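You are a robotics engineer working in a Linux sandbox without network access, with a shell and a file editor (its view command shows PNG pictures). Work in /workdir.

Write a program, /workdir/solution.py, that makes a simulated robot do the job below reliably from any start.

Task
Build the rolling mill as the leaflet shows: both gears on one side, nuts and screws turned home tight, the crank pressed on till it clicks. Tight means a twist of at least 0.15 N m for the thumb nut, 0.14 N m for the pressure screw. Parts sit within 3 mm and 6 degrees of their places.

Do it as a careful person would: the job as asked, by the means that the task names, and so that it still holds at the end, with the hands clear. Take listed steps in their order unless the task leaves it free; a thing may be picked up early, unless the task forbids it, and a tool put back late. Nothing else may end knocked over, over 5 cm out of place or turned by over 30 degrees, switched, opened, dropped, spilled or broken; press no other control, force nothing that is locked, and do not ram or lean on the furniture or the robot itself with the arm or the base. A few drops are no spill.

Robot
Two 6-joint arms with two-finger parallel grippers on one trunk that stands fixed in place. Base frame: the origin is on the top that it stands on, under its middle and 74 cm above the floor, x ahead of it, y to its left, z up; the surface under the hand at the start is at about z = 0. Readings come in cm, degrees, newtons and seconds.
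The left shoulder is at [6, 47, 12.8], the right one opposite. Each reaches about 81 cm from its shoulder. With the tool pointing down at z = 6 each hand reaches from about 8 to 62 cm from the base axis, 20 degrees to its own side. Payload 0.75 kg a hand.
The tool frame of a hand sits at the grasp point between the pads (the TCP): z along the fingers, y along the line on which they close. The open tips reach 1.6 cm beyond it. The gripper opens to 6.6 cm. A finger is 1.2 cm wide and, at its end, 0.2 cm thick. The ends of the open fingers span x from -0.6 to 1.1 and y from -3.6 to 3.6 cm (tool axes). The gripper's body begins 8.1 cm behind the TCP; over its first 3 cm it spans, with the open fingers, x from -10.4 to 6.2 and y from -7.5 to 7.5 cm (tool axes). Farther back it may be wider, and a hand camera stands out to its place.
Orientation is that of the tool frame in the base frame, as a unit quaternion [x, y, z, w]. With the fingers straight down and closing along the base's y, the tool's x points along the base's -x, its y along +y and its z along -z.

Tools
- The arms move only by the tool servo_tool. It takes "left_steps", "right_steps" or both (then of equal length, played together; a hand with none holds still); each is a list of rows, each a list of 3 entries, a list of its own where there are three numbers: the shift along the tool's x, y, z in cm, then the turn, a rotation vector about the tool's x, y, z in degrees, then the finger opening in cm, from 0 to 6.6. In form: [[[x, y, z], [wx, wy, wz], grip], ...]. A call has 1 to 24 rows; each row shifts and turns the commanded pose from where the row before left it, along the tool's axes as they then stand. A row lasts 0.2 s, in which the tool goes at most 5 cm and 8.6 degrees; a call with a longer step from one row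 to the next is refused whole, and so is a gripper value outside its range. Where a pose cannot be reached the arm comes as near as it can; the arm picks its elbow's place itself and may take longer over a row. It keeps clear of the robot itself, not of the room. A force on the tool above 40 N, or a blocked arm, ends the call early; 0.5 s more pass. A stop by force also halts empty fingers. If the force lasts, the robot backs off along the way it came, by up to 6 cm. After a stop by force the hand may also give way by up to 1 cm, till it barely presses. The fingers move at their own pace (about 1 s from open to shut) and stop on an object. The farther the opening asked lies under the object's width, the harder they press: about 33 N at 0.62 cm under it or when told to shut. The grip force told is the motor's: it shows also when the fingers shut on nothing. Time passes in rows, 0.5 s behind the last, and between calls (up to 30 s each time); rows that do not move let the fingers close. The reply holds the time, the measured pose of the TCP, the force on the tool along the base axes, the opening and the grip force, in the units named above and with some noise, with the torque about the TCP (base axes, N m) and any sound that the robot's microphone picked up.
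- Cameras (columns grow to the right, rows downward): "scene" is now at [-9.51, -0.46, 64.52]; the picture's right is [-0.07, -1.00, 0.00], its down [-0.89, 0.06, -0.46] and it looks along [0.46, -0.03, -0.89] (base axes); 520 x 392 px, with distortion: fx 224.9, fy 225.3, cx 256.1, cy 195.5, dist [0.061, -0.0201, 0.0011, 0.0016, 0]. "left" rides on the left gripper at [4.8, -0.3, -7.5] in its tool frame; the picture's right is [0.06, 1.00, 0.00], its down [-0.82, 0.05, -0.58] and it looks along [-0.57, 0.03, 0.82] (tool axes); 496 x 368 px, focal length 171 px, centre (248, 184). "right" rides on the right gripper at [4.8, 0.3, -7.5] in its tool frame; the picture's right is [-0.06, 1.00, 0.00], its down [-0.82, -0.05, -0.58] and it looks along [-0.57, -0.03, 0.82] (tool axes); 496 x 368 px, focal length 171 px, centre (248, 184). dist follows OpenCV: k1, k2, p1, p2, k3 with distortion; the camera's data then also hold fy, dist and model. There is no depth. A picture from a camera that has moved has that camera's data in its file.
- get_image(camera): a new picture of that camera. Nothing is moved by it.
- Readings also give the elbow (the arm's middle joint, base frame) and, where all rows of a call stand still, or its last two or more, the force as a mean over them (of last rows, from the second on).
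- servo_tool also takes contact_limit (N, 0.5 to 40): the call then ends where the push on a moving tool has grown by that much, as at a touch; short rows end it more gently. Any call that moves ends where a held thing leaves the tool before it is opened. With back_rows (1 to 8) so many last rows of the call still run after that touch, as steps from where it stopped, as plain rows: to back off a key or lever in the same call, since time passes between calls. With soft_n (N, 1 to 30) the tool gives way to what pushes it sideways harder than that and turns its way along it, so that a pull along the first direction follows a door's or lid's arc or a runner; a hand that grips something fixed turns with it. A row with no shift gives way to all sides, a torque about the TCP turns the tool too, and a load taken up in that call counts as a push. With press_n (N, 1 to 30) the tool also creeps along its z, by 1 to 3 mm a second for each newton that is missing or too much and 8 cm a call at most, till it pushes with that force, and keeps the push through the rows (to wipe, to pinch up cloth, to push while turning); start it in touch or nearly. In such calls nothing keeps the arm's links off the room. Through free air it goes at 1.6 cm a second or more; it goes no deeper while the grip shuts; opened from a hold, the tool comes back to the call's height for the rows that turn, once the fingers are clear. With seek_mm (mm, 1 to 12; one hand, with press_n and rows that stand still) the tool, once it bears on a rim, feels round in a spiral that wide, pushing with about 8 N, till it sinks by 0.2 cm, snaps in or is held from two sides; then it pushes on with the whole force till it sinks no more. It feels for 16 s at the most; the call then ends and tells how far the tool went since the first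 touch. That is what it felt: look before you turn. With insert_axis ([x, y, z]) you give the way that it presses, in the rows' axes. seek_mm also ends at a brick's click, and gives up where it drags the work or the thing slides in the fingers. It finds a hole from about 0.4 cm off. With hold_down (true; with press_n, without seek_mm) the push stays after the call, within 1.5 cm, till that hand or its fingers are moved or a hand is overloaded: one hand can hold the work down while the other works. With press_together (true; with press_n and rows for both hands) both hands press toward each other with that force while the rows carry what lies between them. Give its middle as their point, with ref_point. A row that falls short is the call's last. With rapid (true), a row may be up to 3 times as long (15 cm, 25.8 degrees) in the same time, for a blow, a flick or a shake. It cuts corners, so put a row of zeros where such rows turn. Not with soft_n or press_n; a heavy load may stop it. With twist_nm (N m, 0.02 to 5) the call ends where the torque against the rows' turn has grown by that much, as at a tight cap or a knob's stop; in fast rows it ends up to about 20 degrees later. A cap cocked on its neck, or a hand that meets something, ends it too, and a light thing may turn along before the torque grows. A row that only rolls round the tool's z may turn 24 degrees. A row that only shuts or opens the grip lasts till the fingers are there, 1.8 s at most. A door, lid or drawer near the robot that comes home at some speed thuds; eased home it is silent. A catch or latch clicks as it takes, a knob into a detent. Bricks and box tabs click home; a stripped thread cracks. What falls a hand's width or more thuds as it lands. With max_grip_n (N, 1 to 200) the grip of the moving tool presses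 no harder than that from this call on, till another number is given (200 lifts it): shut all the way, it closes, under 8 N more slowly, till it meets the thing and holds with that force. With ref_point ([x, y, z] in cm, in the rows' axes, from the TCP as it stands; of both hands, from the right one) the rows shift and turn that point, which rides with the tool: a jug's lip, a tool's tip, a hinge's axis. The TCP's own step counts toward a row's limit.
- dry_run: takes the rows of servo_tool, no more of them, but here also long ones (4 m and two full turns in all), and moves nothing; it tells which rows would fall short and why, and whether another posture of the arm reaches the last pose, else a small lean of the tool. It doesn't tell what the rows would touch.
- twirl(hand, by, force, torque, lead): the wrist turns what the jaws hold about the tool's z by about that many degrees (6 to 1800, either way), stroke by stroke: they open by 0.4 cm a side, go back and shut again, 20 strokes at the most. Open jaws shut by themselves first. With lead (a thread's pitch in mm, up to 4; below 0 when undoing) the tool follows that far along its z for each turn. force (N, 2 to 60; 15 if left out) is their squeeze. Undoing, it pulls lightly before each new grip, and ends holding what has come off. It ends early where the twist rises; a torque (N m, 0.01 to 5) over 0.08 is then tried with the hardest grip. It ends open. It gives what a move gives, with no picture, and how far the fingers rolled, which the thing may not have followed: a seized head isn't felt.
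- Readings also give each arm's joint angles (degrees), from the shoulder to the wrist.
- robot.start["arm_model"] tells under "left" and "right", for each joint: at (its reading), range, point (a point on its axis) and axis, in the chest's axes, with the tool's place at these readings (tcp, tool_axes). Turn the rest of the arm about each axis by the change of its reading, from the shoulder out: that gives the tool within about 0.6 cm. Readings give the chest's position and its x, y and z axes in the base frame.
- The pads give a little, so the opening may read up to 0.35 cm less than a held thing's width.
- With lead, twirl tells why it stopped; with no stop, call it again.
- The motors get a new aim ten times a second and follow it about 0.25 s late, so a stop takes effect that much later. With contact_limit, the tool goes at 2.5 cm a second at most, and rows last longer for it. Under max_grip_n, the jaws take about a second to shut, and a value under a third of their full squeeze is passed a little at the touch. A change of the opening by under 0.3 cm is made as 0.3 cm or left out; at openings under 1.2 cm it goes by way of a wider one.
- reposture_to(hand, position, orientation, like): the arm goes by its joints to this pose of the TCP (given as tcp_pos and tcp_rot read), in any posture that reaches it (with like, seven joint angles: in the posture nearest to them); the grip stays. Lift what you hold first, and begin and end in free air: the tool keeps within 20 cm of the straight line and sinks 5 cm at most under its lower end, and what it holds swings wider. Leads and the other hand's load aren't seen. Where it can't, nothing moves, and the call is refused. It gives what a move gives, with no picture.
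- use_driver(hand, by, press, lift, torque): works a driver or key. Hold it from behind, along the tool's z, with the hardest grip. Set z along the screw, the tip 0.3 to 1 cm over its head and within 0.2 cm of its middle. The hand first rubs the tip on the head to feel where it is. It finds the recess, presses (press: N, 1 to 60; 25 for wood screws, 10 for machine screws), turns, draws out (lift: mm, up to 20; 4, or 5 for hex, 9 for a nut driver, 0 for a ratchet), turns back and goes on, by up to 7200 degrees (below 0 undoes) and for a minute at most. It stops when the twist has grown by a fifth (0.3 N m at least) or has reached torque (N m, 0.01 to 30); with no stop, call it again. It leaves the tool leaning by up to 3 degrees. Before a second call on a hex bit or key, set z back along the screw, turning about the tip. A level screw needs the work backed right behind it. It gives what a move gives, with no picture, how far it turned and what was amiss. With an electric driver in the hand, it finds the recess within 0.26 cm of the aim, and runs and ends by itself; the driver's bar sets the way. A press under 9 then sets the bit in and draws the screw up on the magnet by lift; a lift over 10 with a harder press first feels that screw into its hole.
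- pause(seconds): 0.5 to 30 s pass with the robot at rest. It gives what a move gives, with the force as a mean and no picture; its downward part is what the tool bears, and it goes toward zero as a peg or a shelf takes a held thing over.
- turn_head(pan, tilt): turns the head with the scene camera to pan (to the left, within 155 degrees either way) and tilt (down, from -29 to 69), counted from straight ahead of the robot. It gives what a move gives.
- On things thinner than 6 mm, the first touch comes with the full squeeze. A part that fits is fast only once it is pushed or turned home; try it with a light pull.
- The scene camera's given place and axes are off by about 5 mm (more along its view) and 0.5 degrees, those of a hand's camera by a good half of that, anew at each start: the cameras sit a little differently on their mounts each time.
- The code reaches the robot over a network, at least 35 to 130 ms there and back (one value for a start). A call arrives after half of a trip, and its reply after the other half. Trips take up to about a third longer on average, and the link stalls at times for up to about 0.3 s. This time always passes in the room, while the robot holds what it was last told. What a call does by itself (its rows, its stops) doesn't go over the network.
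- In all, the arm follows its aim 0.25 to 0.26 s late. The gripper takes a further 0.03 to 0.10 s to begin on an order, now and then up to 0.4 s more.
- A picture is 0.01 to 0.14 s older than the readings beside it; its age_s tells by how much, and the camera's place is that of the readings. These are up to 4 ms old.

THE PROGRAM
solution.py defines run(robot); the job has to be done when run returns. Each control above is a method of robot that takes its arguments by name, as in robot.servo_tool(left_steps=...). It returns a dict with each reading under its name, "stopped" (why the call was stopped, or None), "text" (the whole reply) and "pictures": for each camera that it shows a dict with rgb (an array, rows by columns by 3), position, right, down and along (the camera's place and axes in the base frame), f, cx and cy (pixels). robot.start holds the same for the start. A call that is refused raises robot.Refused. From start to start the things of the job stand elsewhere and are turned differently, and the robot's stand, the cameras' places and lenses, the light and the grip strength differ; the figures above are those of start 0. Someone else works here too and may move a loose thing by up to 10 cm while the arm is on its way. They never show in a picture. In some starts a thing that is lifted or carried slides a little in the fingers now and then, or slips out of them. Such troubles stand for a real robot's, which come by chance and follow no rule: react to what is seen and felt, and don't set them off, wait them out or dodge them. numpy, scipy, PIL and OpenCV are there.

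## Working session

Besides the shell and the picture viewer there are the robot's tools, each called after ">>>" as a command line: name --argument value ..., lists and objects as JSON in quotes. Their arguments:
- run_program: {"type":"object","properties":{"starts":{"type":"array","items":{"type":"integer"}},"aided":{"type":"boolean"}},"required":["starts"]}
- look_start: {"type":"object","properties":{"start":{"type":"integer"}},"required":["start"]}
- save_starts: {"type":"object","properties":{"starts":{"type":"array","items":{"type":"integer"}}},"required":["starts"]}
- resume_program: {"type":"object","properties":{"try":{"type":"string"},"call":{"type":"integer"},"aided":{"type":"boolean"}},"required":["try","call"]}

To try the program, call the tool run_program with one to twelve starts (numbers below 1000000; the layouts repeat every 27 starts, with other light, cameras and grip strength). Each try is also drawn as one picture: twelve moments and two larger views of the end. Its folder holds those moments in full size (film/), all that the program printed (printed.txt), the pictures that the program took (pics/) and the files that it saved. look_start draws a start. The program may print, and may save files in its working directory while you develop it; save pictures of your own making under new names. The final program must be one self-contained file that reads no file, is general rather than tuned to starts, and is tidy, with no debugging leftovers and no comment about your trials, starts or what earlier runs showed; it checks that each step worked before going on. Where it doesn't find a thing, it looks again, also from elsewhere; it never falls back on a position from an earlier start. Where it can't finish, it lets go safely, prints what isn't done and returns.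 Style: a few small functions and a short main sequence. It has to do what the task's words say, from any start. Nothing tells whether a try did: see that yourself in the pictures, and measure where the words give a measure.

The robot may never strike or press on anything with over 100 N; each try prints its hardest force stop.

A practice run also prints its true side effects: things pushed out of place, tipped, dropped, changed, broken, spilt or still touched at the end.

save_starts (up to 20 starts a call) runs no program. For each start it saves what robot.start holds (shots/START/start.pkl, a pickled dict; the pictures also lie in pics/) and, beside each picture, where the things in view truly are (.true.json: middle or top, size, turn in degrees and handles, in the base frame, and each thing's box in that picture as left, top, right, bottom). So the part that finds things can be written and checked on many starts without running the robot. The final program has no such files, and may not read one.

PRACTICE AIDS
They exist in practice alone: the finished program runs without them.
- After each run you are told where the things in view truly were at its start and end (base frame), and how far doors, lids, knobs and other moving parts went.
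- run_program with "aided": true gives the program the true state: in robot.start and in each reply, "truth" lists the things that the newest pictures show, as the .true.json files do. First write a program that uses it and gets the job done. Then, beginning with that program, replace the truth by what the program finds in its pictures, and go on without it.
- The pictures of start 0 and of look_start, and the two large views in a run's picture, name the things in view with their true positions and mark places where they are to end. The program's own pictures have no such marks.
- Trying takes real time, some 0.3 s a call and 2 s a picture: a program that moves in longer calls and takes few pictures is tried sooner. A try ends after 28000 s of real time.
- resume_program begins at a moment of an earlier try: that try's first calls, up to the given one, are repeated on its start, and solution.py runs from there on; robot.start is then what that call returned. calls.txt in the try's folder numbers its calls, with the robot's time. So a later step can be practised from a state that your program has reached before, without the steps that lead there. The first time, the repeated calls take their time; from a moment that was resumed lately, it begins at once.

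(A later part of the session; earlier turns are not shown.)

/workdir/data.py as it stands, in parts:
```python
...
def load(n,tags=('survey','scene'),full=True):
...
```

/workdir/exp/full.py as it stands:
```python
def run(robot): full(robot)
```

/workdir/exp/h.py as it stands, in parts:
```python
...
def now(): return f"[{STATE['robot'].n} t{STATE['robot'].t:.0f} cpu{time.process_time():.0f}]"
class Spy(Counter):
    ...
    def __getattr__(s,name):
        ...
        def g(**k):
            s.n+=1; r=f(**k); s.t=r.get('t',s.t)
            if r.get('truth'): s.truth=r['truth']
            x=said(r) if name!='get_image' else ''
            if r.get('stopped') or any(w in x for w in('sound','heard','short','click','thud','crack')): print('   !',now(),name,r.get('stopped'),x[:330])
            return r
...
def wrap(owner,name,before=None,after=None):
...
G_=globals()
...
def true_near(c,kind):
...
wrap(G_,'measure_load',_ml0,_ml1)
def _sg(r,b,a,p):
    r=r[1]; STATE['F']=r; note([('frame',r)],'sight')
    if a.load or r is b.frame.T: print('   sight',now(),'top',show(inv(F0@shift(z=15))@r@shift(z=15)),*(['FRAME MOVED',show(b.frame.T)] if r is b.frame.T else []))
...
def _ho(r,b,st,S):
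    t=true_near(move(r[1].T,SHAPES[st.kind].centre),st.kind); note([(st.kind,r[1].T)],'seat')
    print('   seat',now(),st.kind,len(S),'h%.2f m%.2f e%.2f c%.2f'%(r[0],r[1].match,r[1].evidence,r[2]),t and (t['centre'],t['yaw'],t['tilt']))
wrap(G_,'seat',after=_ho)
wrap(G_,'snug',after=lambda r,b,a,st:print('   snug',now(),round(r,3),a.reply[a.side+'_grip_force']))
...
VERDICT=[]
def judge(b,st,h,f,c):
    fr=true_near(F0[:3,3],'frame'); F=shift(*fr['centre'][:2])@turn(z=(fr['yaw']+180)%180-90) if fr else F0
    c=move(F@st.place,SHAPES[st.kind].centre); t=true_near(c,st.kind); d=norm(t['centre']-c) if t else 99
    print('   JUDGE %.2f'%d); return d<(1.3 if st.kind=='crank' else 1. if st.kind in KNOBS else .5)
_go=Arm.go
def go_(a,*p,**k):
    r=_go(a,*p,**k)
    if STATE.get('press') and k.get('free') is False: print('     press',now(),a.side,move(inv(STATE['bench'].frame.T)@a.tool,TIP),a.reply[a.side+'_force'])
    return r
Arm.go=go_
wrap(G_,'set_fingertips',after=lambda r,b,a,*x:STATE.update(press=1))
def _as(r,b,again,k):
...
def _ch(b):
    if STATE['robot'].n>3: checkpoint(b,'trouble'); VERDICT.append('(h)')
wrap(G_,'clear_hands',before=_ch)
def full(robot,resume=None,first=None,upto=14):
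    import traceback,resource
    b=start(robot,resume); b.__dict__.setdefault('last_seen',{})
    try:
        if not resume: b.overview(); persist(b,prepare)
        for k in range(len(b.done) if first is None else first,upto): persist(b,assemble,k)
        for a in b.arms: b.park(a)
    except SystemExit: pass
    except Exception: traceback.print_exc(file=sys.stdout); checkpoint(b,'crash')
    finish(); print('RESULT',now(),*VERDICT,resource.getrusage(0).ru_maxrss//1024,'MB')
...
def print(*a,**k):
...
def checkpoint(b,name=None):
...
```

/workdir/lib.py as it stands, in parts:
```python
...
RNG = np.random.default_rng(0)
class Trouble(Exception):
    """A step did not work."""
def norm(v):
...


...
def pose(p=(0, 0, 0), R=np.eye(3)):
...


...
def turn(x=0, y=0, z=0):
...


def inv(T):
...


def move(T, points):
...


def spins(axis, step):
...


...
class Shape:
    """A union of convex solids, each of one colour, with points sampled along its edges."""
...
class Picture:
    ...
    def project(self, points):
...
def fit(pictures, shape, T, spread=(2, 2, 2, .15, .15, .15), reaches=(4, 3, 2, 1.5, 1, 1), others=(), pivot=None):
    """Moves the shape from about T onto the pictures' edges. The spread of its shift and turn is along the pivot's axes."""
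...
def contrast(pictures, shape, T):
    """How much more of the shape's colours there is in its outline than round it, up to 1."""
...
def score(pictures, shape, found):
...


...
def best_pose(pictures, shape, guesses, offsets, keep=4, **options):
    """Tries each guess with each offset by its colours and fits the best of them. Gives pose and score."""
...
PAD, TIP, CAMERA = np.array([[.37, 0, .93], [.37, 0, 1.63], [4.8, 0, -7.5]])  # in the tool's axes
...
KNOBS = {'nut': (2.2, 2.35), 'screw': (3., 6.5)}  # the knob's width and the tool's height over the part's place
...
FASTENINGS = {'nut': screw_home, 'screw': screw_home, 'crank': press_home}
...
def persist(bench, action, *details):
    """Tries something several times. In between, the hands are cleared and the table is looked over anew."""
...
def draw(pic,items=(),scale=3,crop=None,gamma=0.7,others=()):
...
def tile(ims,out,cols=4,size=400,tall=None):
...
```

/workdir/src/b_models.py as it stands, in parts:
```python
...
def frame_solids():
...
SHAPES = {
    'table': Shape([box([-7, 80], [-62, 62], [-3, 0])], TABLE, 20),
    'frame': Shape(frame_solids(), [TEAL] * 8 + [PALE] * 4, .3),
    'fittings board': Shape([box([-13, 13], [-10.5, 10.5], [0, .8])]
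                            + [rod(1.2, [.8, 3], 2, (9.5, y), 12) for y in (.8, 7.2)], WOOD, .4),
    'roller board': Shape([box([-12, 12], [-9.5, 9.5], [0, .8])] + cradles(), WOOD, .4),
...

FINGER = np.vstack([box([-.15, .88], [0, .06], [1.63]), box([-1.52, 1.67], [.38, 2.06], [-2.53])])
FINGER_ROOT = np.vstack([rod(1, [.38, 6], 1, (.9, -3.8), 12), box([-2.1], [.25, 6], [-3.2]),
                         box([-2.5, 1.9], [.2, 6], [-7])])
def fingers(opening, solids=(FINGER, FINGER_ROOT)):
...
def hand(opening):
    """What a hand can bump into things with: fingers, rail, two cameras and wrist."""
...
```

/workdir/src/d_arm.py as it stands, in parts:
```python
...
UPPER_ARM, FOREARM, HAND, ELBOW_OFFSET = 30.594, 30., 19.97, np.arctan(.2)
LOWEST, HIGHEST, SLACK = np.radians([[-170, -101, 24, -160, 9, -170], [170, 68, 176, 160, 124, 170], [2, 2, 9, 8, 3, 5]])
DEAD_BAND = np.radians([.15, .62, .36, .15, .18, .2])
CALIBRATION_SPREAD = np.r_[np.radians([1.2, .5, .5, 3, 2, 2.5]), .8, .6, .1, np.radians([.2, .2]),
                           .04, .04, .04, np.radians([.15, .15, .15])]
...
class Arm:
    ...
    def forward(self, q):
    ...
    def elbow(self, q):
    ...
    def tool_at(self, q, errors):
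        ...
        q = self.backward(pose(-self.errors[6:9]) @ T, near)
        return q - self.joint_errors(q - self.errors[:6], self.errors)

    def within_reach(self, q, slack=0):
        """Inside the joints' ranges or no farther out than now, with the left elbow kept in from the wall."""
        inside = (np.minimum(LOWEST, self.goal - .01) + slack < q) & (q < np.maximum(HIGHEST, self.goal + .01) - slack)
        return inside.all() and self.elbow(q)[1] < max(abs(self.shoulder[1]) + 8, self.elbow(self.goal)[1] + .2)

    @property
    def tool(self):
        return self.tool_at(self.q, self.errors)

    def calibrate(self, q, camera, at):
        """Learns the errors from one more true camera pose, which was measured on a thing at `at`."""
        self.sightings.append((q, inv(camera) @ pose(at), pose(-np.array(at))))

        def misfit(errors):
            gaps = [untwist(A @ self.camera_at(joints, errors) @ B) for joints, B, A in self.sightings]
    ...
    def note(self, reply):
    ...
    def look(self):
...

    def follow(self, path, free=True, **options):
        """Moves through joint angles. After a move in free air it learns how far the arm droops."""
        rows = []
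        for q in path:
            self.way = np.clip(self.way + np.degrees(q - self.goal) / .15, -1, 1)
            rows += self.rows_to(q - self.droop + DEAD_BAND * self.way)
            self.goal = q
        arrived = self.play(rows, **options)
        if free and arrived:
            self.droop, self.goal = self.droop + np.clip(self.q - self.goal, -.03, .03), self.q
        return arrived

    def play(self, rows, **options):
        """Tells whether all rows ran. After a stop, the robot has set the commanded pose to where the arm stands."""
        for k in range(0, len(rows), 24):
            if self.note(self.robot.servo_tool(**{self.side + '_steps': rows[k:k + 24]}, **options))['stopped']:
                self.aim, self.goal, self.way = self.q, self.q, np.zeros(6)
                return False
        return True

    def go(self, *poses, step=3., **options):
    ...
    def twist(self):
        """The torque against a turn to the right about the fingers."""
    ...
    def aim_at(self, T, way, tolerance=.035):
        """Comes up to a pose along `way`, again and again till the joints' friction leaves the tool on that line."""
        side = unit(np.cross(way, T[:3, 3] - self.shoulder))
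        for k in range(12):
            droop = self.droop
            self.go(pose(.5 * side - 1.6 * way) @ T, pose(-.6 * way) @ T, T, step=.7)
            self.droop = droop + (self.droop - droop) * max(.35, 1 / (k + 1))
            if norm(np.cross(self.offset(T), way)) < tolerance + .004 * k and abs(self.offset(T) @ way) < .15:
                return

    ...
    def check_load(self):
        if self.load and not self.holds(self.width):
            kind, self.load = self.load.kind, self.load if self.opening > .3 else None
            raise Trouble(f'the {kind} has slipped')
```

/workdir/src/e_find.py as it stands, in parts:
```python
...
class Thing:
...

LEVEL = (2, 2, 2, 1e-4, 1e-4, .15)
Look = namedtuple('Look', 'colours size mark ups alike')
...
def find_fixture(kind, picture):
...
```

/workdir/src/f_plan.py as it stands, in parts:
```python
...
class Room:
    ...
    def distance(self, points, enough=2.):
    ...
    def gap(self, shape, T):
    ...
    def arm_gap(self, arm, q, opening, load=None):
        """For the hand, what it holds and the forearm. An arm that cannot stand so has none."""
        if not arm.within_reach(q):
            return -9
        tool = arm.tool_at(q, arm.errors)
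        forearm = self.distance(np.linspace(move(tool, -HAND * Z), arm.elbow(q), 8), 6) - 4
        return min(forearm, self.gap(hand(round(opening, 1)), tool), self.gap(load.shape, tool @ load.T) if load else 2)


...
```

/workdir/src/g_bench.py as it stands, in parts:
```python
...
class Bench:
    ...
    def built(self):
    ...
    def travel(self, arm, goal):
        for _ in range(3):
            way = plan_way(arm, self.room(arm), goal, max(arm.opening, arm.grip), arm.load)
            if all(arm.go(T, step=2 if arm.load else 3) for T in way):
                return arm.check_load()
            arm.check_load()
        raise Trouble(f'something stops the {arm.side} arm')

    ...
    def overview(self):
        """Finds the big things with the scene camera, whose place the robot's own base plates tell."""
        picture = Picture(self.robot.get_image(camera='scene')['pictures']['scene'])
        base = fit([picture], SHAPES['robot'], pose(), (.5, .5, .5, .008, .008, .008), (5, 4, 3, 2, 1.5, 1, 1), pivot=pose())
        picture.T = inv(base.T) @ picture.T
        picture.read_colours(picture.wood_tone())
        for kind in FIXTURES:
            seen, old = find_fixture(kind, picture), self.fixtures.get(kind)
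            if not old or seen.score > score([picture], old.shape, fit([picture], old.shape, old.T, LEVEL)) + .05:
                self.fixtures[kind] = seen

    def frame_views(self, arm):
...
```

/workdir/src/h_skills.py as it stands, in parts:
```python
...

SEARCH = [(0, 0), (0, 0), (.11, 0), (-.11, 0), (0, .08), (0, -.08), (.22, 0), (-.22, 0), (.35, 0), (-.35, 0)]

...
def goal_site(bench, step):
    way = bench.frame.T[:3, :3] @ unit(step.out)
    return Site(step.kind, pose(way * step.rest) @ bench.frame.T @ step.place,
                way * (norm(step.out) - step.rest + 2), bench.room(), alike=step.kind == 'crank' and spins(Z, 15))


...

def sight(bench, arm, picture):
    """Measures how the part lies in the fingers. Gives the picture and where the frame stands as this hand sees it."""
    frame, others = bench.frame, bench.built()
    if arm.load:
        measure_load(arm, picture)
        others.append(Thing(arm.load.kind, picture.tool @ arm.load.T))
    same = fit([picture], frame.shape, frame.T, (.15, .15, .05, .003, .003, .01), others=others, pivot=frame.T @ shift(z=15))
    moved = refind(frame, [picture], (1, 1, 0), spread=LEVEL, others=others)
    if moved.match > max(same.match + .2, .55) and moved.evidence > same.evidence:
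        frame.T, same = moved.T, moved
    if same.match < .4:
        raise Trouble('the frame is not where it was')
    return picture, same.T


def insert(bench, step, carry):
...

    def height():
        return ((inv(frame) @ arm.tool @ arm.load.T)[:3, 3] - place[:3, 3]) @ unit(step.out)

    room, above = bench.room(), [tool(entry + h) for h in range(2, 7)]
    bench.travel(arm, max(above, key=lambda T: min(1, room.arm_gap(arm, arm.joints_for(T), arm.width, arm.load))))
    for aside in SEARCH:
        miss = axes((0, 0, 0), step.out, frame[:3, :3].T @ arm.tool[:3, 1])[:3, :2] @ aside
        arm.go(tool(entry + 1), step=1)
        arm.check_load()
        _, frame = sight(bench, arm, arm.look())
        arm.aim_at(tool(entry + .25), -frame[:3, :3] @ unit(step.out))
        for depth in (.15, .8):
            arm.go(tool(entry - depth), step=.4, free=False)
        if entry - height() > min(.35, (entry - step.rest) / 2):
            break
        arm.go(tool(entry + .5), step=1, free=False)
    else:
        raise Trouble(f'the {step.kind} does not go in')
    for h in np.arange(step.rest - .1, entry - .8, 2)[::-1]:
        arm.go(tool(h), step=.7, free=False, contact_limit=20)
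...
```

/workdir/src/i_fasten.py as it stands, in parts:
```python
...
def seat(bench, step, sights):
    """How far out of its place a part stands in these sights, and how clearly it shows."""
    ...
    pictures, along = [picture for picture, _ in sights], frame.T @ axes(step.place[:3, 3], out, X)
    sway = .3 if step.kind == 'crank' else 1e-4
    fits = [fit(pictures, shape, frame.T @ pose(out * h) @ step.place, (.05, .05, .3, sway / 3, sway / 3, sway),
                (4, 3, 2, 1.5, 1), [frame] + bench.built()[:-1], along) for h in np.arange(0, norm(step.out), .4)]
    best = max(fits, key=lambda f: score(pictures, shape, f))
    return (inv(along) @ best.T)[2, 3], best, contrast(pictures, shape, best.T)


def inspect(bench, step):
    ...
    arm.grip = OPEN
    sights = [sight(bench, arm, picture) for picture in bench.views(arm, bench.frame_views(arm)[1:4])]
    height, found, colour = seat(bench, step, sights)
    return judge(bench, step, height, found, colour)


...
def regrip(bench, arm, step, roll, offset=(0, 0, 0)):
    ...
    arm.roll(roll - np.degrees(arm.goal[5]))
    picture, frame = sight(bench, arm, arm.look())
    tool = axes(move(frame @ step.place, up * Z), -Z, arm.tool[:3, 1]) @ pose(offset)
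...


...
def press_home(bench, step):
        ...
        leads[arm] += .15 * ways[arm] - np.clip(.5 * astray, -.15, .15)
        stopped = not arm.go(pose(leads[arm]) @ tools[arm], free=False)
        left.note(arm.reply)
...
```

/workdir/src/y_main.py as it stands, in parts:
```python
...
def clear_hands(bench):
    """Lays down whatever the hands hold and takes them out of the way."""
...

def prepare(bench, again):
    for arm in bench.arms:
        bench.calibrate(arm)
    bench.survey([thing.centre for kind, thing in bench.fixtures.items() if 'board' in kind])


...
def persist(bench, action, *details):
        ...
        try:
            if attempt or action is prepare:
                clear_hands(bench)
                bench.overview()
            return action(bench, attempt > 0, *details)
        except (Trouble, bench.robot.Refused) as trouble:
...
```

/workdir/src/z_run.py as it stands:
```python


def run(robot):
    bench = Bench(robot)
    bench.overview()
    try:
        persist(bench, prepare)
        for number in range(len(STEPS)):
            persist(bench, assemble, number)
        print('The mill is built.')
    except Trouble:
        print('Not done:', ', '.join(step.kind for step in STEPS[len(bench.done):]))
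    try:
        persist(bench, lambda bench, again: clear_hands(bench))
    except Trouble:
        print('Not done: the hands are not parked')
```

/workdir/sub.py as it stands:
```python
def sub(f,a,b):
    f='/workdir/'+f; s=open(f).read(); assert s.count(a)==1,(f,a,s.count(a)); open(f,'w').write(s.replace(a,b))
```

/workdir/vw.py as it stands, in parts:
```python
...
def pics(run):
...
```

View /workdir/v/a.png

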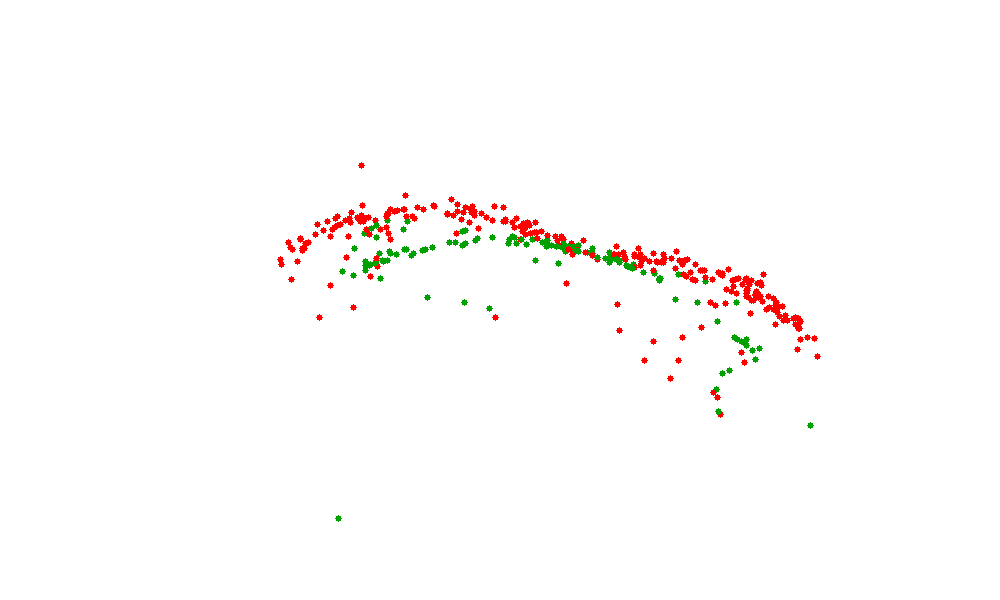

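```bash
cd /workdir; for r in runs/033_start*; do grep -B1 JUDGE $r/log.txt | grep -v '^--' | paste - - | sed -E 's/ +seat \[([0-9]+) [^]]*\]/\1/; s/\(.*\)//' | sed "s#^#${r: -1} #"; done | awk '{k=$3; $1=$1; print k, $0}' | sort | cut -d' ' -f2- | paste - - 
```

```text
0 124 bearing 3 h-0.01 m0.72 e0.30 c0.43 JUDGE 0.00	0 196 bearing 3 h-0.05 m0.51 e0.24 c0.51 JUDGE 0.00
0 299 bearing 3 h-0.01 m0.64 e0.29 c0.48 JUDGE 0.10	0 365 bearing 3 h-0.00 m0.39 e0.19 c0.53 JUDGE 0.10
1 127 bearing 3 h0.01 m0.74 e0.31 c0.49 JUDGE 0.00	1 207 bearing 3 h-0.00 m0.75 e0.33 c0.46 JUDGE 0.00
1 287 bearing 3 h0.06 m0.74 e0.33 c0.50 JUDGE 0.10	1 361 bearing 3 h0.06 m0.73 e0.34 c0.50 JUDGE 0.10
3 114 bearing 3 h-0.03 m0.65 e0.27 c0.48 JUDGE 0.00	3 129 bearing 3 h7.65 m0.27 e0.07 c0.02 JUDGE 8.80
3 201 bearing 3 h-0.01 m0.73 e0.32 c0.49 JUDGE 0.00	3 278 bearing 3 h-0.09 m0.26 e0.07 c0.03 JUDGE 3.40
4 115 bearing 3 h0.01 m0.78 e0.35 c0.54 JUDGE 0.00	4 189 bearing 3 h-0.00 m0.70 e0.33 c0.48 JUDGE 0.00
4 277 bearing 3 h0.04 m0.72 e0.34 c0.54 JUDGE 0.10	4 354 bearing 3 h0.05 m0.65 e0.32 c0.52 JUDGE 0.10
0 448 block 3 h0.05 m0.53 e0.25 c0.63 JUDGE 0.10	0 521 block 3 h0.04 m0.34 e0.15 c0.38 JUDGE 0.10
1 419 block 3 h0.22 m0.42 e0.16 c0.16 JUDGE 20.99	1 461 block 3 h0.08 m0.64 e0.33 c0.62 JUDGE 0.10
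1 558 block 3 h0.09 m0.71 e0.33 c0.41 JUDGE 0.10	4 444 block 3 h0.08 m0.72 e0.37 c0.64 JUDGE 0.10
4 490 block 3 h0.07 m0.54 e0.31 c0.47 JUDGE 0.10	0 566 bridge 3 h-0.00 m0.55 e0.22 c0.72 JUDGE 0.14
1 597 bridge 3 h-0.02 m0.77 e0.30 c0.73 JUDGE 0.00	4 556 bridge 3 h-0.02 m0.73 e0.27 c0.73 JUDGE 0.10
0 1231 crank 3 h0.82 m0.27 e0.10 c0.49 JUDGE 1.34	0 1243 crank 3 h0.96 m0.29 e0.10 c0.49 JUDGE 1.34
0 1348 crank 3 h0.85 m0.33 e0.15 c0.59 JUDGE 1.34	0 1425 crank 3 h0.84 m0.29 e0.10 c0.51 JUDGE 1.34
0 1470 crank 3 h0.97 m0.34 e0.15 c0.59 JUDGE 1.34	0 1548 crank 3 h0.85 m0.30 e0.11 c0.56 JUDGE 1.34
0 1590 crank 3 h0.71 m0.30 e0.13 c0.52 JUDGE 1.34	0 1637 crank 3 h0.96 m0.36 e0.16 c0.56 JUDGE 1.34
1 1281 crank 3 h0.70 m0.27 e0.12 c0.19 JUDGE 0.96	4 1052 crank 3 h0.85 m0.51 e0.29 c0.70 JUDGE 0.93
0 240 drive roller 3 h-0.17 m0.46 e0.19 c0.43 JUDGE 0.11	1 249 drive roller 3 h-0.14 m0.68 e0.31 c0.41 JUDGE 0.12
3 246 drive roller 3 h-0.15 m0.62 e0.28 c0.45 JUDGE 0.19	4 228 drive roller 3 h-0.23 m0.69 e0.32 c0.57 JUDGE 0.12
0 607 nut 3 h0.55 m0.86 e0.46 c0.71 JUDGE 0.60	0 742 nut 3 h0.62 m0.74 e0.26 c0.75 JUDGE 0.60
1 635 nut 3 h0.63 m0.86 e0.46 c0.70 JUDGE 0.60	1 705 nut 3 h-0.04 m0.85 e0.43 c0.75 JUDGE 0.00
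1 824 nut 3 h0.56 m0.73 e0.21 c0.72 JUDGE 0.60	4 591 nut 3 h0.54 m0.88 e0.48 c0.76 JUDGE 0.60
4 751 nut 3 h0.54 m0.76 e0.23 c0.71 JUDGE 0.60	0 1149 screw 3 h0.54 m0.49 e0.19 c0.59 JUDGE 0.62
0 980 screw 3 h0.59 m0.64 e0.25 c0.58 JUDGE 0.62	1 1079 screw 3 h0.46 m0.28 e0.08 c-0.04 JUDGE 8.80
1 1164 screw 3 h0.57 m0.60 e0.25 c0.56 JUDGE 0.60	1 935 screw 3 h0.58 m0.68 e0.26 c0.54 JUDGE 0.60
4 853 screw 3 h0.57 m0.77 e0.31 c0.65 JUDGE 0.60	4 968 screw 3 h0.56 m0.70 e0.33 c0.69 JUDGE 0.60
0 408 top roller 3 h-0.20 m0.40 e0.15 c0.35 JUDGE 0.13	1 402 top roller 3 h-0.08 m0.62 e0.27 c0.39 JUDGE 0.13
4 400 top roller 3 h-0.10 m0.60 e0.24 c0.44 JUDGE 0.10	
```

```bash
cd /workdir; export OMP_NUM_THREADS=1 OPENBLAS_NUM_THREADS=1; python3 - <<'EOF'
from vw import *
ims=[]
for r,n in (('033_start0',1231),('033_start1',1281),('033_start4',1052)):
    P=[p for p in pics(r) if n-7<=p.n<=n]; print([p.n for p in P])
    for p in P[-3:]:
        uv=p.project(np.array([[17.5,-7,6.]]))[0]
        ims.append(draw(p,[('crank',P[-1].items[-1][1])],3,np.r_[uv-70,uv+70].clip(0)))
tile(ims,'v/a.png',3,420)
EOF
awk '/== checkpoint 13 /{f=1} f' runs/033_start0/log.txt | cut -c1-200 | head -22;  awk '/== checkpoint 13 /{f=1} f' runs/033_start4/log.txt | cut -c1-200 | head -22
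```

```text
[1225, 1227, 1231]
[1275, 1277, 1281]
[1046, 1048, 1052]
== checkpoint 13 [1191 t2220 cpu574]
  examined [1199 t2241 cpu577] right crank [ 21.56 -29.32   1.85] up [ 0.  1. -0.] 0.67 3
  pick [1199 t2241 cpu578] right crank lean 10>10 cost 2.2 to [17.49 -4.5   8.65]
   load [1209 t2259 cpu579] moved [ 0.11  0.17 -0.05  0.14 -0.31 -0.82] est [ 21.44 -29.61   5.8 ] tilt 90.0 TRUE [21.5, -29.5, 5.9] 90 -1.0
   picked [1209 t2259 cpu579] 2.3 vs plan [ 0.11  0.1   0.02 -0.06 -0.31 -0.82]
   load [1213 t2264 cpu579] moved [ 0.    0.01  0.02 -0.06  0.03  0.23] est [ 20.4  -10.65   8.57] tilt 89.8 TRUE [20.5, -10.5, 8.6] 89 0.0
   sight [1213 t2264 cpu580] top [-0.13  0.09 -0.02 -0.01  0.02  0.18]
   aimed [1217 t2272 cpu580] [-0.03  0.14 -0.01]
   let go [1220 t2274 cpu580] [ 0.14 -6.39  8.62 89.88 -0.13 -0.12] [-2.1, -5.4, -1.4]
   seat [1231 t2288 cpu583] crank 3 h0.82 m0.27 e0.10 c0.49 ([18.5, -8.1, 4.8], 165.0, 104)
   JUDGE 1.34
   TROUBLE in assemble [1231 t2288 cpu583] the crank is not in its place
Hitch: the crank is not in its place
== checkpoint trouble [1231 t2288 cpu583]
overview [1235 t2295 cpu596] frame [17.48  2.    0.08] 0.74 fittings board [ 14.4  -22.88  -0.23] 0.64 roller board [14.81 23.32 -0.02] 0.57 leaflet [47.02 14.52 14.26] 0.41
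   seat [1243 t2318 cpu598] crank 3 h0.96 m0.29 e0.10 c0.49 ([18.5, -8.1, 4.8], 165.0, 104)
   JUDGE 1.34
survey [1274 t2366 cpu603]
survey [1299 t2409 cpu608]
survey [1333 t2463 cpu612] cra[20.1 -6.3  1.4]0.27
   TROUBLE in examine [1338 t2486 cpu622] the crank is not where it was
   TROUBLE in assemble [1338 t2486 cpu622] the crank is not where it was
== checkpoint 13 [1014 t1879 cpu331]
  examined [1022 t1899 cpu334] right crank [ 21.   -31.09   1.92] up [ 0.  1. -0.] 0.73 3
  pick [1022 t1899 cpu336] right crank lean 10>10 cost 1.9 to [17.55 -4.23  8.65]
   load [1032 t1917 cpu336] moved [-0.    0.24  0.03  1.06  0.12  0.12] est [ 21.08 -31.56   5.74] tilt 90.8 TRUE [21.0, -31.7, 5.8] 90 -2.0
   picked [1032 t1917 cpu336] 2.31 vs plan [-0.    0.09  0.14  1.    0.12  0.12]
   load [1035 t1921 cpu336] moved [-0.   -0.01  0.   -1.02 -0.04 -0.28] est [ 20.64 -10.02   8.75] tilt 88.8 TRUE [20.6, -10.2, 8.7] 89 0.0
   sight [1035 t1921 cpu337] top [-0.    0.35 -0.01 -0.01  0.05  0.3 ]
   aimed [1038 t1928 cpu337] [-0.   -0.08  0.01]
   let go [1041 t1930 cpu337] [-0.07 -6.43  8.64 89.91 -0.08  0.1 ] [-3.2, -6.0, -0.9]
   seat [1052 t1944 cpu340] crank 3 h0.85 m0.51 e0.29 c0.70 ([18.2, -8.1, 5.1], 38.0, 100)
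   JUDGE 0.93
     press [1061 t1963 cpu340] left [0.07 8.18 8.73] [-2.2, 2.3, 0.1]
     press [1062 t1964 cpu340] left [0.07 8.04 8.65] [-0.5, 4.0, 0.3]
     press [1063 t1964 cpu340] left [0.04 7.97 8.54] [-1.0, 5.1, 0.2]
     press [1064 t1965 cpu340] left [0.07 7.97 8.54] [-1.4, 6.6, -0.5]
     press [1065 t1966 cpu340] left [0.13 7.94 8.43] [-2.4, 9.6, 0.1]
     press [1066 t1967 cpu340] left [0.07 7.8  8.52] [-2.1, 8.9, 0.1]
     press [1067 t1968 cpu340] left [0.08 7.79 8.53] [-1.4, 10.8, -0.6]
     press [1068 t1968 cpu340] left [0.14 7.79 8.41] [-2.2, 13.1, -1.6]
     press [1069 t1969 cpu340] left [0.19 7.71 8.44] [-2.0, 14.3, -0.2]
     press [1070 t1970 cpu340] right [-0.07 -9.68  8.44] [-2.4, -5.6, -0.4]
     press [1071 t1971 cpu340] right [ 0.07 -9.48  8.61] [-2.4, -4.9, 0.0]
```

View /workdir/v/a.png

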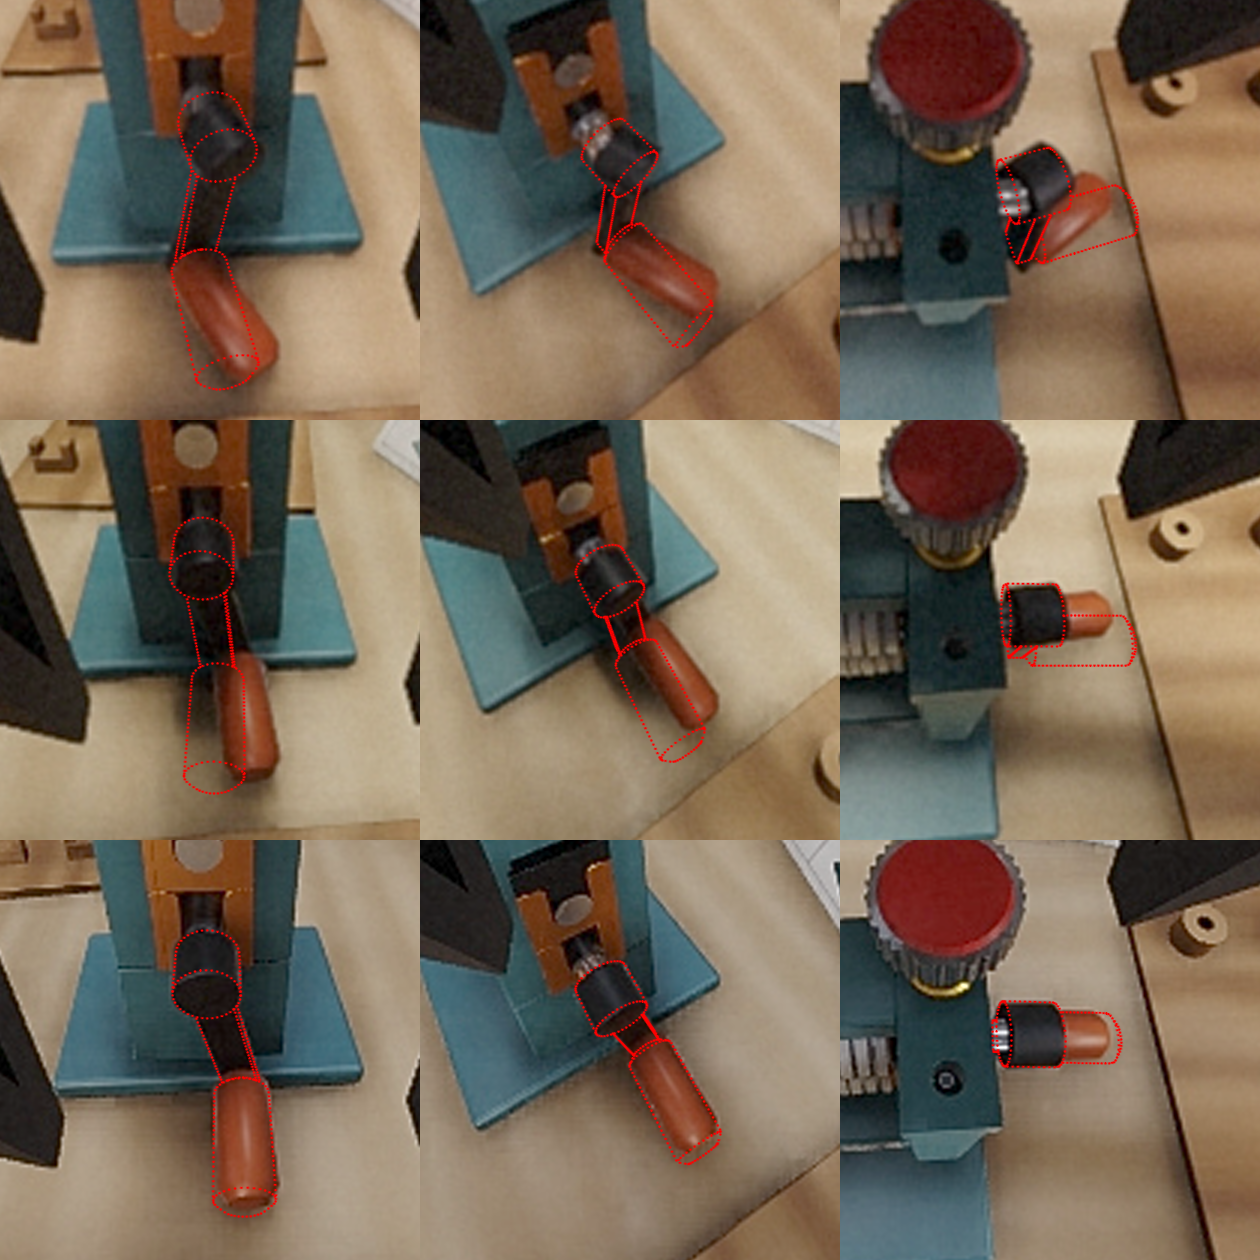

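```bash
cd /workdir; cp -r src old/src_033; python3 - <<'EOF'
from sub import sub
f='src/d_arm.py'
sub(f,"""DEAD_BAND = np.radians([.15, .62, .36, .15, .18, .2])
""","""DEAD_BAND, MOST_DROOP = np.radians([[.15, .62, .36, .15, .18, .2], [0, 1.5, 1.5, 0, .7, 0]])
""")
sub(f,'''    def follow(self, path, free=True, **options):
        """Moves through joint angles. After a move in free air it learns how far the arm droops."""
        rows = []
''','''    def follow(self, path, learn=1, **options):
        """Moves through joint angles and learns from the miss: a small one is droop, the rest lies in the commanded pose."""
        rows, rest = [], self.droop - np.clip(self.droop, -MOST_DROOP, MOST_DROOP)
        self.aim, self.droop = self.aim + rest, self.droop - rest
''')
sub(f,'''        if free and arrived:
            self.droop, self.goal = self.droop + np.clip(self.q - self.goal, -.03, .03), self.q
        return arrived
''','''        if learn and arrived:
            self.droop, self.goal = self.droop + learn * np.clip(self.q - self.goal, -.04, .04), self.q
        self.check_load()
        return arrived
''')
sub(f,'''        """Tells whether all rows ran. After a stop, the robot has set the commanded pose to where the arm stands."""
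        for k in range(0, len(rows), 24):
            if self.note(self.robot.servo_tool(**{self.side + '_steps': rows[k:k + 24]}, **options))['stopped']:
                self.aim, self.goal, self.way = self.q, self.q, np.zeros(6)
                return False
''','''        """Tells whether all rows ran in full. If not, the robot has set the commanded pose to where the arm got."""
        for k in range(0, len(rows), 24):
            reply = self.note(self.robot.servo_tool(**{self.side + '_steps': rows[k:k + 24]}, **options))
            if reply['stopped'] or 'out of reach' in reply['text']:
                self.aim, self.goal, self.way = self.q - self.droop * (not reply['stopped']), self.q, np.zeros(6)
                return False
''')
sub(f,'''            droop = self.droop
            self.go(pose(.5 * side - 1.6 * way) @ T, pose(-.6 * way) @ T, T, step=.7)
            self.droop = droop + (self.droop - droop) * max(.35, 1 / (k + 1))
''','''            if not self.go(pose(.5 * side - 1.6 * way) @ T, pose(-.6 * way) @ T, T, step=.7, learn=max(.35, 1 / (k + 1))):
                raise Trouble(f'something stops the {self.side} arm')
''')
sub(f,'''            kind, self.load = self.load.kind, self.load if self.opening > .3 else None
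''','''            kind, self.load, self.width = self.load.kind, self.load if self.opening > .3 else None, self.opening + .1
''')
sub(f,'''    @property
    def tool(self):''','''    def gap_to_base(self, q, points):
        """How far points of the hand are from the space round the arm's base that the robot keeps it out of."""
        points = move(self.forward(q), points)
        return np.maximum(norm((points - self.shoulder)[:, :2]) - 11.3, points[:, 2] - 9.1).min()

    @property
    def tool(self):''')
f='src/f_plan.py'
sub(f,'''        tool = arm.tool_at(q, arm.errors)
        forearm = self.distance(np.linspace(move(tool, -HAND * Z), arm.elbow(q), 8), 6) - 4
        return min(forearm, self.gap(hand(round(opening, 1)), tool), self.gap(load.shape, tool @ load.T) if load else 2)
''','''        tool, shape = arm.tool_at(q, arm.errors), hand(round(opening, 1))
        forearm = self.distance(np.linspace(move(tool, -HAND * Z), arm.elbow(q), 8), 6) - 4
        return min(forearm, arm.gap_to_base(q, shape.skin), self.gap(shape, tool),
                   self.gap(load.shape, tool @ load.T) if load else 2)
''')
f='src/b_models.py'
sub(f,'''
FINGER = np''','''SHAPES['bridged frame'] = Shape(frame_solids() + [s + 15.6 * Z for s in SHAPES['bridge'].solids],
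                                [*SHAPES['frame'].colours, *SHAPES['bridge'].colours], .3)

FINGER = np''')
f='src/g_bench.py'
sub(f,'''                return arm.check_load()
            arm.check_load()
''','''                return
''')
sub(f,'''            seen, old = find_fixture(kind, picture), self.fixtures.get(kind)
            if not old or seen.score > score([picture], old.shape, fit([picture], old.shape, old.T, LEVEL)) + .05:
                self.fixtures[kind] = seen
''','''            old = self.fixtures.get(kind)
            still = score([picture], old.shape, fit([picture], old.shape, old.T, STILL)) if old else 0
            if not old or still < old.score - .15:
                seen = find_fixture(kind, picture)
                self.fixtures[kind] = seen if seen.score > still + .05 or not old else old
''')
sub('src/e_find.py',"LEVEL = (2, 2, 2, 1e-4, 1e-4, .15)","LEVEL, STILL = (2, 2, 2, 1e-4, 1e-4, .15), (.05, .05, .05, 1e-4, 1e-4, .003)")
f='src/h_skills.py'
s=open(f).read().replace('free=False','learn=0').replace('    arm.check_load()\n','',0)
import re
s=re.sub(r' +arm\.check_load\(\)\n','',s); open(f,'w').write(s)
s=open('src/i_fasten.py').read().replace('free=False','learn=0'); open('src/i_fasten.py','w').write(s)
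sub(f,"alike=step.kind == 'crank' and spins(Z, 15))","alike=step.kind == 'crank' and HANGING)")
sub(f,"SEARCH = [","HANGING = [turn(z=a) for a in range(-45, 46, 5)]  # a crank that is let go higher up swings itself off the shaft\nSEARCH = [")
sub(f,'''def sight(bench, arm, picture):
    """Measures how the part lies in the fingers. Gives the picture and where the frame stands as this hand sees it."""
    frame, others = bench.frame, bench.built()
''','''def sight(bench, arm, step, picture):
    """Measures how the part lies in the fingers. Gives the picture and where the frame stands as this hand sees it."""
    frame = Thing('bridged frame' if step.kind in ('nut', 'screw', 'crank') else 'frame', bench.frame.T)
    others = bench.built()
''')
sub(f,"        frame.T, same = moved.T, moved","        bench.frame.T, same = moved.T, moved")
sub(f,'''        arm.go(tool(entry + 1), step=1)
        _, frame = sight(bench, arm, arm.look())
''','''        arm.go(tool(entry + 1), step=1)
        _, frame = sight(bench, arm, step, arm.look())
''')
sub(f,'''        if entry - height() > min(.35, (entry - step.rest) / 2):
            break
        arm.go(tool(entry + .5), step=1, learn=0)
''','''        if entry - height() > min(.35, (entry - step.rest) / 2):
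            break
        arm.go(tool(entry + .9), step=1, learn=0)
        if height() < entry + .1:  # the thread has caught it
            break
''')
f='src/i_fasten.py'
sub(f,"sights = [sight(bench, arm, picture) for","sights = [sight(bench, arm, step, picture) for")
sub(f,"picture, frame = sight(bench, arm, arm.look())","picture, frame = sight(bench, arm, step, arm.look())")
sub(f,'''    sway = .3 if step.kind == 'crank' else 1e-4
    fits = [fit(pictures, shape, frame.T @ pose(out * h) @ step.place, (.05, .05, .3, sway / 3, sway / 3, sway),
                (4, 3, 2, 1.5, 1), [frame] + bench.built()[:-1], along) for h in np.arange(0, norm(step.out), .4)]
    best = max(fits, key=lambda f: score(pictures, shape, f))
    return (inv(along) @ best.T)[2, 3], best, contrast(pictures, shape, best.T)
''','''    sway, tries = (.2, 40) if step.kind == 'crank' else (1e-4, 1)
    guesses = [frame.T @ pose(out * h) @ step.place @ twist(np.r_[0, 0, 0, RNG.normal(0, sway, 3)])
               for h in np.arange(0, norm(step.out), .4) for _ in range(tries)]
    T, _ = best_pose(pictures, shape, guesses, np.zeros((1, 3)), 22, spread=(.05, .05, .3, sway, sway, sway),
                     others=[frame] + bench.built()[:-1], pivot=along)
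    return (inv(along) @ T)[2, 3], contrast(pictures, shape, T)
''')
sub(f,'''    height, found, colour = seat(bench, step, sights)
    return judge(bench, step, height, found, colour)
''','''    height, clearness = seat(bench, step, sights)
    return clearness > .25 and height < (1.4 if step.kind == 'crank' else step.rest + .35)
''')
sub('src/y_main.py',"""            if attempt or action is prepare:
                clear_hands(bench)
                bench.overview()
""","""            if attempt:
                clear_hands(bench)
                bench.overview()
""")
sub('src/y_main.py',"""def prepare(bench, again):
""","""def prepare(bench, again):
    clear_hands(bench)
    bench.overview()
""")
EOF
grep -n "for h in np.arange(step.rest" -A8 src/h_skills.py
```

```text
165:    for h in np.arange(step.rest - .1, entry - .8, 2)[::-1]:
166-        arm.go(tool(h), step=.7, learn=0, contact_limit=20)
167-        if height() > h + .6:
168-            arm.go(tool(entry + 1), step=1, learn=0)
169-            raise Trouble(f'the {step.kind} sticks')
170-    bench.last_seen[step.kind] = arm.tool[:3, 3]
171-    let_go(arm, arm.width + .8)
```

```bash
cd /workdir; python3 - <<'EOF'
from sub import sub
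f='exp/h.py'
sub(f,"def _sg(r,b,a,p):\n    r=r[1]; STATE['F']=r; note([('frame',r)],'sight')","def _sg(r,b,a,st,p):\n    r=r[1]; STATE['F']=r; STATE['step']=st; note([('bridged frame' if st.kind in FASTENINGS else 'frame',r)],'sight')")
sub(f,"""    t=true_near(move(r[1].T,SHAPES[st.kind].centre),st.kind); note([(st.kind,r[1].T)],'seat')
    print('   seat',now(),st.kind,len(S),'h%.2f m%.2f e%.2f c%.2f'%(r[0],r[1].match,r[1].evidence,r[2]),t and (t['centre'],t['yaw'],t['tilt']))
""","""    T=STATE['best']; t=true_near(move(T,SHAPES[st.kind].centre),st.kind); note([(st.kind,T)],'seat')
    print('   seat',now(),st.kind,len(S),'h%.2f c%.2f'%r,t and (t['centre'],t['yaw'],t['tilt']))
wrap(G_,'best_pose',after=lambda r,*a,**k:STATE.update(best=r[0]))
""")
sub(f,"def judge(b,st,h,f,c):","def judge(r,b,st):")
sub(f,"""    print('   JUDGE %.2f'%d); return d<(1.3 if st.kind=='crank' else 1. if st.kind in KNOBS else .5)
""","""    ok=d<(1.6 if st.kind=='crank' else 1. if st.kind in KNOBS else .5); print('   JUDGE %.2f'%d,r,'' if ok==r else 'WRONG')
    if ok!=r: VERDICT.append('(WRONG)')
wrap(G_,'inspect',after=judge)
""")
sub(f,"""    if STATE.get('press') and k.get('free') is False: print('     press',now(),a.side,move(inv(STATE['bench'].frame.T)@a.tool,TIP),a.reply[a.side+'_force'])
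""","""    if STATE.get('press') and k.get('learn')==0: print('     press',now(),a.side,move(inv(STATE['bench'].frame.T)@a.tool,TIP),a.reply[a.side+'_force'])
    elif STATE.get('inserting') and k.get('learn')==0 and a.load:
        F=inv(STATE['F']@pose(STATE['step'].place[:3,3])); print('     push',now(),(F@p[-1]@a.load.T)[:3,3],(F@a.tool@a.load.T)[:3,3],a.reply[a.side+'_force'])
""")
sub(f,"wrap(G_,'set_fingertips'","wrap(G_,'insert',before=lambda *a:STATE.update(inserting=1),after=lambda *a:STATE.update(inserting=0))\nwrap(G_,'fetch',before=lambda *a:STATE.update(inserting=0))\nwrap(G_,'set_fingertips'")
sub(f,"""checkpoint(b,'trouble'); VERDICT.append('(h)')
""","""checkpoint(b,'trouble'); VERDICT.append('(h)'); STATE['inserting']=STATE['press']=0
    if VERDICT[-4:]==['(h)']*4: raise SystemExit
""")
sub(f,"if not resume: b.overview(); persist(b,prepare)","if not resume: persist(b,prepare)")
sub(f,"for w in('sound','heard','short','click','thud','crack')","for w in('sound','heard','short','click','thud','crack','snap')")
sub(f,"    except Exception: traceback","    except Trouble as e: print('RESULT gave up',e)\n    except Exception: traceback")
sub('src/z_run.py',"    bench.overview()\n","")
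EOF
./build.sh exp/h.py exp/full.py; cat t28.py; cat data.py
```

```text
# kinematic dry run of the whole pipeline
from t25 import *
import lib, traceback
DIST=[0]
def follow(a,path,free=True,**o):
    a.q=a.goal=a.aim=path[-1]; DIST[0]+=len(path)*.2+.6; return True
Arm.follow=follow
def set_grip(a,o,**k): a.grip=float(np.clip(o,0,6.6)); a.opening=a.grip if o else W[0]
W=[0]; Arm.set_grip=set_grip; Arm.look=lambda a:None; Arm.check_load=lambda a:None
lib.measure_load=lambda a,p:setattr(a,'opening',a.width); lib.sight=lambda b,a:None; lib.contrast=lambda *a:1; lib.fit=lambda P,s,T,*a,**k:Fit(T,1,1)
lib.identify=lambda kind,P,spot,T:Thing(kind,T,1)
_pick=lib.pick
def pick_(b,c,t,p):
    LINE.append(f'{c.arm.side[0].upper()}{lean(c.start.T@c.grip.G):.0f}>{lean(c.end.T@c.grip.G):.0f}:{c.cost:.1f}'+(f'v{len(p)}' if len(p)<3 else '')); c.arm.opening=c.start.opening; _pick(b,c,t,p)
lib.pick=pick_
if __name__=='__main__':
  for n in eval(sys.argv[1]):
    b=bench_for(n); LINE=[]; DIST[0]=0
    for st in STEPS[:int(sys.argv[2]) if len(sys.argv)>2 else 99]:
        t1=time.time(); LINE.append('|'+st.kind[:2])
        try: lib.insert(b,st,lib.fetch(b,st))
        except Trouble as e:
            fr=traceback.extract_tb(e.__traceback__); LINE.append(f'FAIL({e}; '+'>'.join(f'{f.name}' for f in fr[1:])+')'); save_bench(f'v/fail{n}_{len(b.done)}.pkl',b)
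            for a in b.arms: a.load=None; a.q=a.goal=a.joints_for(down(27,a.sign*32,24,-a.sign*40))
            if b.missing(st.kind)==0: b.loose.remove(next(t for t in b.loose if t.kind==st.kind))
        b.done.append(st)
        if time.time()-t1>8: LINE.append(f'[{time.time()-t1:.0f}s]')
    print(n,*LINE,int(DIST[0]),flush=True)
from lib import *
import glob
CAL={**pickle.load(open('/workdir/v/cal0.pkl','rb')),**pickle.load(open('/workdir/v/cal1.pkl','rb'))}; ERR=pickle.load(open('/workdir/v/err.pkl','rb'))
def load(n,tags=('survey','scene'),full=True):
    f=glob.glob(f'/workdir/runs/01[345]_start{n}/survey.pkl')[0]
    (L,R),x=load_arms(f,None); A={'left':L,'right':R}; P=[]
    for k,a in A.items(): a.errors=ERR[n,k] if full else CAL[n,k]['errors']
    for e in x['log']:
        a=A[e['side']]
        p=Picture(dict(right=X,down=Y,along=Z,position=[0,0,0],rgb=e['rgb'],f=e['f'][0],cx=e['c'][0]+.5,cy=e['c'][1]+.5))
        p.q=e['q']; p.side=e['side']; p.tag=e['tag']; p.T=a.camera_at(p.q,a.errors); p.tool=a.tool_at(p.q,a.errors)
        cov=p.silhouette(fingers(e['opening']),p.T@inv(a.mount)); cov[310:]=1
        p.free=cv2.erode(1-cov,np.ones((5,5),np.uint8),borderValue=0); P.append(p)
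    S=Picture(x['start']['pictures']['scene']); S.wood=S.wood_tone(); S.side=S.tag='scene'
    W={k:np.median([p.wood_tone() for p in P if p.side==k and p.tag=='mount'],0) for k in A}
    for p in P: p.wood=W[p.side]
    for p in P+[S]:
        if p.tag in tags:
            p.read_colours(p.wood)
    truth={}
    for tl in [x['start']['truth']]+[e['truth'] for e in x['log']]:
        for t in tl: truth.setdefault((t['name'],tuple(np.round(np.array(t['centre'])/1.5))),t)
    T=[]
    for t in truth.values():
        if not any(u['name']==t['name'] and norm(np.subtract(u['centre'],t['centre']))<1 for u in T): T.append(t)
    return dict(S=S,L=L,R=R,P=P,truth=T,start=x['start'],right=[p for p in P if p.side=='right' and p.tag=='survey'],left=[p for p in P if p.side=='left' and p.tag=='survey'])
KIND={'bronze bearing':'bearing','pressure block':'block','drive roller':'drive roller','top roller':'top roller','mill bridge':'bridge','thumb nut':'nut','pressure screw':'screw','mill crank':'crank','mill frame':'frame'}

def views(P,c,k=5):
    P=[p for p in P if p.sees(c+box(*[[-1.3,1.3]]*3)).all()]
    return sorted(P,key=lambda p:norm(p.T[:3,3]-c))[:k]

def gt(): return {**pickle.load(open('/workdir/v/gt0.pkl','rb')),**pickle.load(open('/workdir/v/gt1.pkl','rb'))}
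```

```bash
cd /workdir; export OMP_NUM_THREADS=1 OPENBLAS_NUM_THREADS=1; cat t25.py | head -40; sed -i "s/def follow(a,path,free=True,\*\*o)/def follow(a,path,learn=1,**o)/; s/lib.sight=lambda b,a:None/lib.sight=lambda b,a,s,p:(None,b.frame.T)/" t28.py; (timeout 570 python3 t28.py "range(0,27,2)" > v/p0.txt 2>&1 &) ; timeout 570 python3 t28.py "range(1,27,2)" > v/p1.txt 2>&1; cat v/p0.txt v/p1.txt
```

```text
# offline planning test
from t17 import *
import lib
def bench_for(n):
    d=load(n,tags=(),full=False); b=Bench.__new__(Bench); b.arms=[d['L'],d['R']]; b.done=[]
    for a in b.arms: a.load=None; a.q=a.goal=a.joints_for(down(27,a.sign*32,24,-a.sign*40)); a.opening=a.grip=6.6
    b.fixtures={k:Thing(k,pose()) for k in('table','robot')}; b.fixtures['frame']=Thing('frame',F0); b.fixtures['leaflet']=Thing('leaflet',leaf(n,d))
    for k,T,m,t in GT[n]:
        if 'board' in k: b.fixtures[k]=Thing(k,T)
    b.loose=[Thing(k,T,s) for k,T,s in pickle.load(open(f'v/found{n}.pkl','rb')) if 'roller' not in k]+[Thing(k,T) for k,T,m,t in GT[n] if 'roller' in k]
    return b
def lean(T): return angle(T[:3,2],-Z)
def jump(b,a,T):
    w=plan_way(a,b.room(a),T,a.grip,a.load); a.q=a.goal=a.joints_for(T); return len(w)
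if __name__=='__main__':
  for n in eval(sys.argv[1]):
    b=bench_for(n); o=[]; t0=time.time()
    for st in STEPS:
        parts=[t for t in b.loose if t.kind==st.kind]; s=st.kind[:2]; t1=time.time()
        try:
            for i in range(4):
                part,c,direct=choose(b,st,parts); b.loose.remove(part); a=c.arm
                s+=f' {a.side[0].upper()}{lean(c.start.T@c.grip.G):.0f}>{lean(c.end.T@c.grip.G):.0f}:{c.cost:.1f}'
                if direct: break
                parts=[Thing(st.kind,c.end.T)]; b.loose+=parts; s+=f'@{c.end.T[0,3]:.0f},{c.end.T[1,3]:.0f}'
        except Trouble as e: s+=' FAIL'
        b.done.append(st); o.append(s+(f' [{time.time()-t1:.0f}s]' if time.time()-t1>5 else ''))
    print(n,' | '.join(o),flush=True)
Traceback (most recent call last):
  File "/workdir/t28.py", line 21, in <module>
    try: lib.insert(b,st,lib.fetch(b,st))
                         ~~~~~~~~~^^^^^^
  File "/workdir/lib.py", line 1207, in fetch
    bench.search(step.kind)
    ~~~~~~~~~~~~^^^^^^^^^^^
  File "/workdir/lib.py", line 1079, in search
    last = self.last_seen.get(kind, self.fixtures['fittings board'].centre)
           ^^^^^^^^^^^^^^
AttributeError: 'Bench' object has no attribute 'last_seen'
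Traceback (most recent call last):
  File "/workdir/t28.py", line 21, in <module>
    try: lib.insert(b,st,lib.fetch(b,st))
                         ~~~~~~~~~^^^^^^
  File "/workdir/lib.py", line 1207, in fetch
    bench.search(step.kind)
    ~~~~~~~~~~~~^^^^^^^^^^^
  File "/workdir/lib.py", line 1079, in search
    last = self.last_seen.get(kind, self.fixtures['fittings board'].centre)
           ^^^^^^^^^^^^^^
AttributeError: 'Bench' object has no attribute 'last_seen'
```

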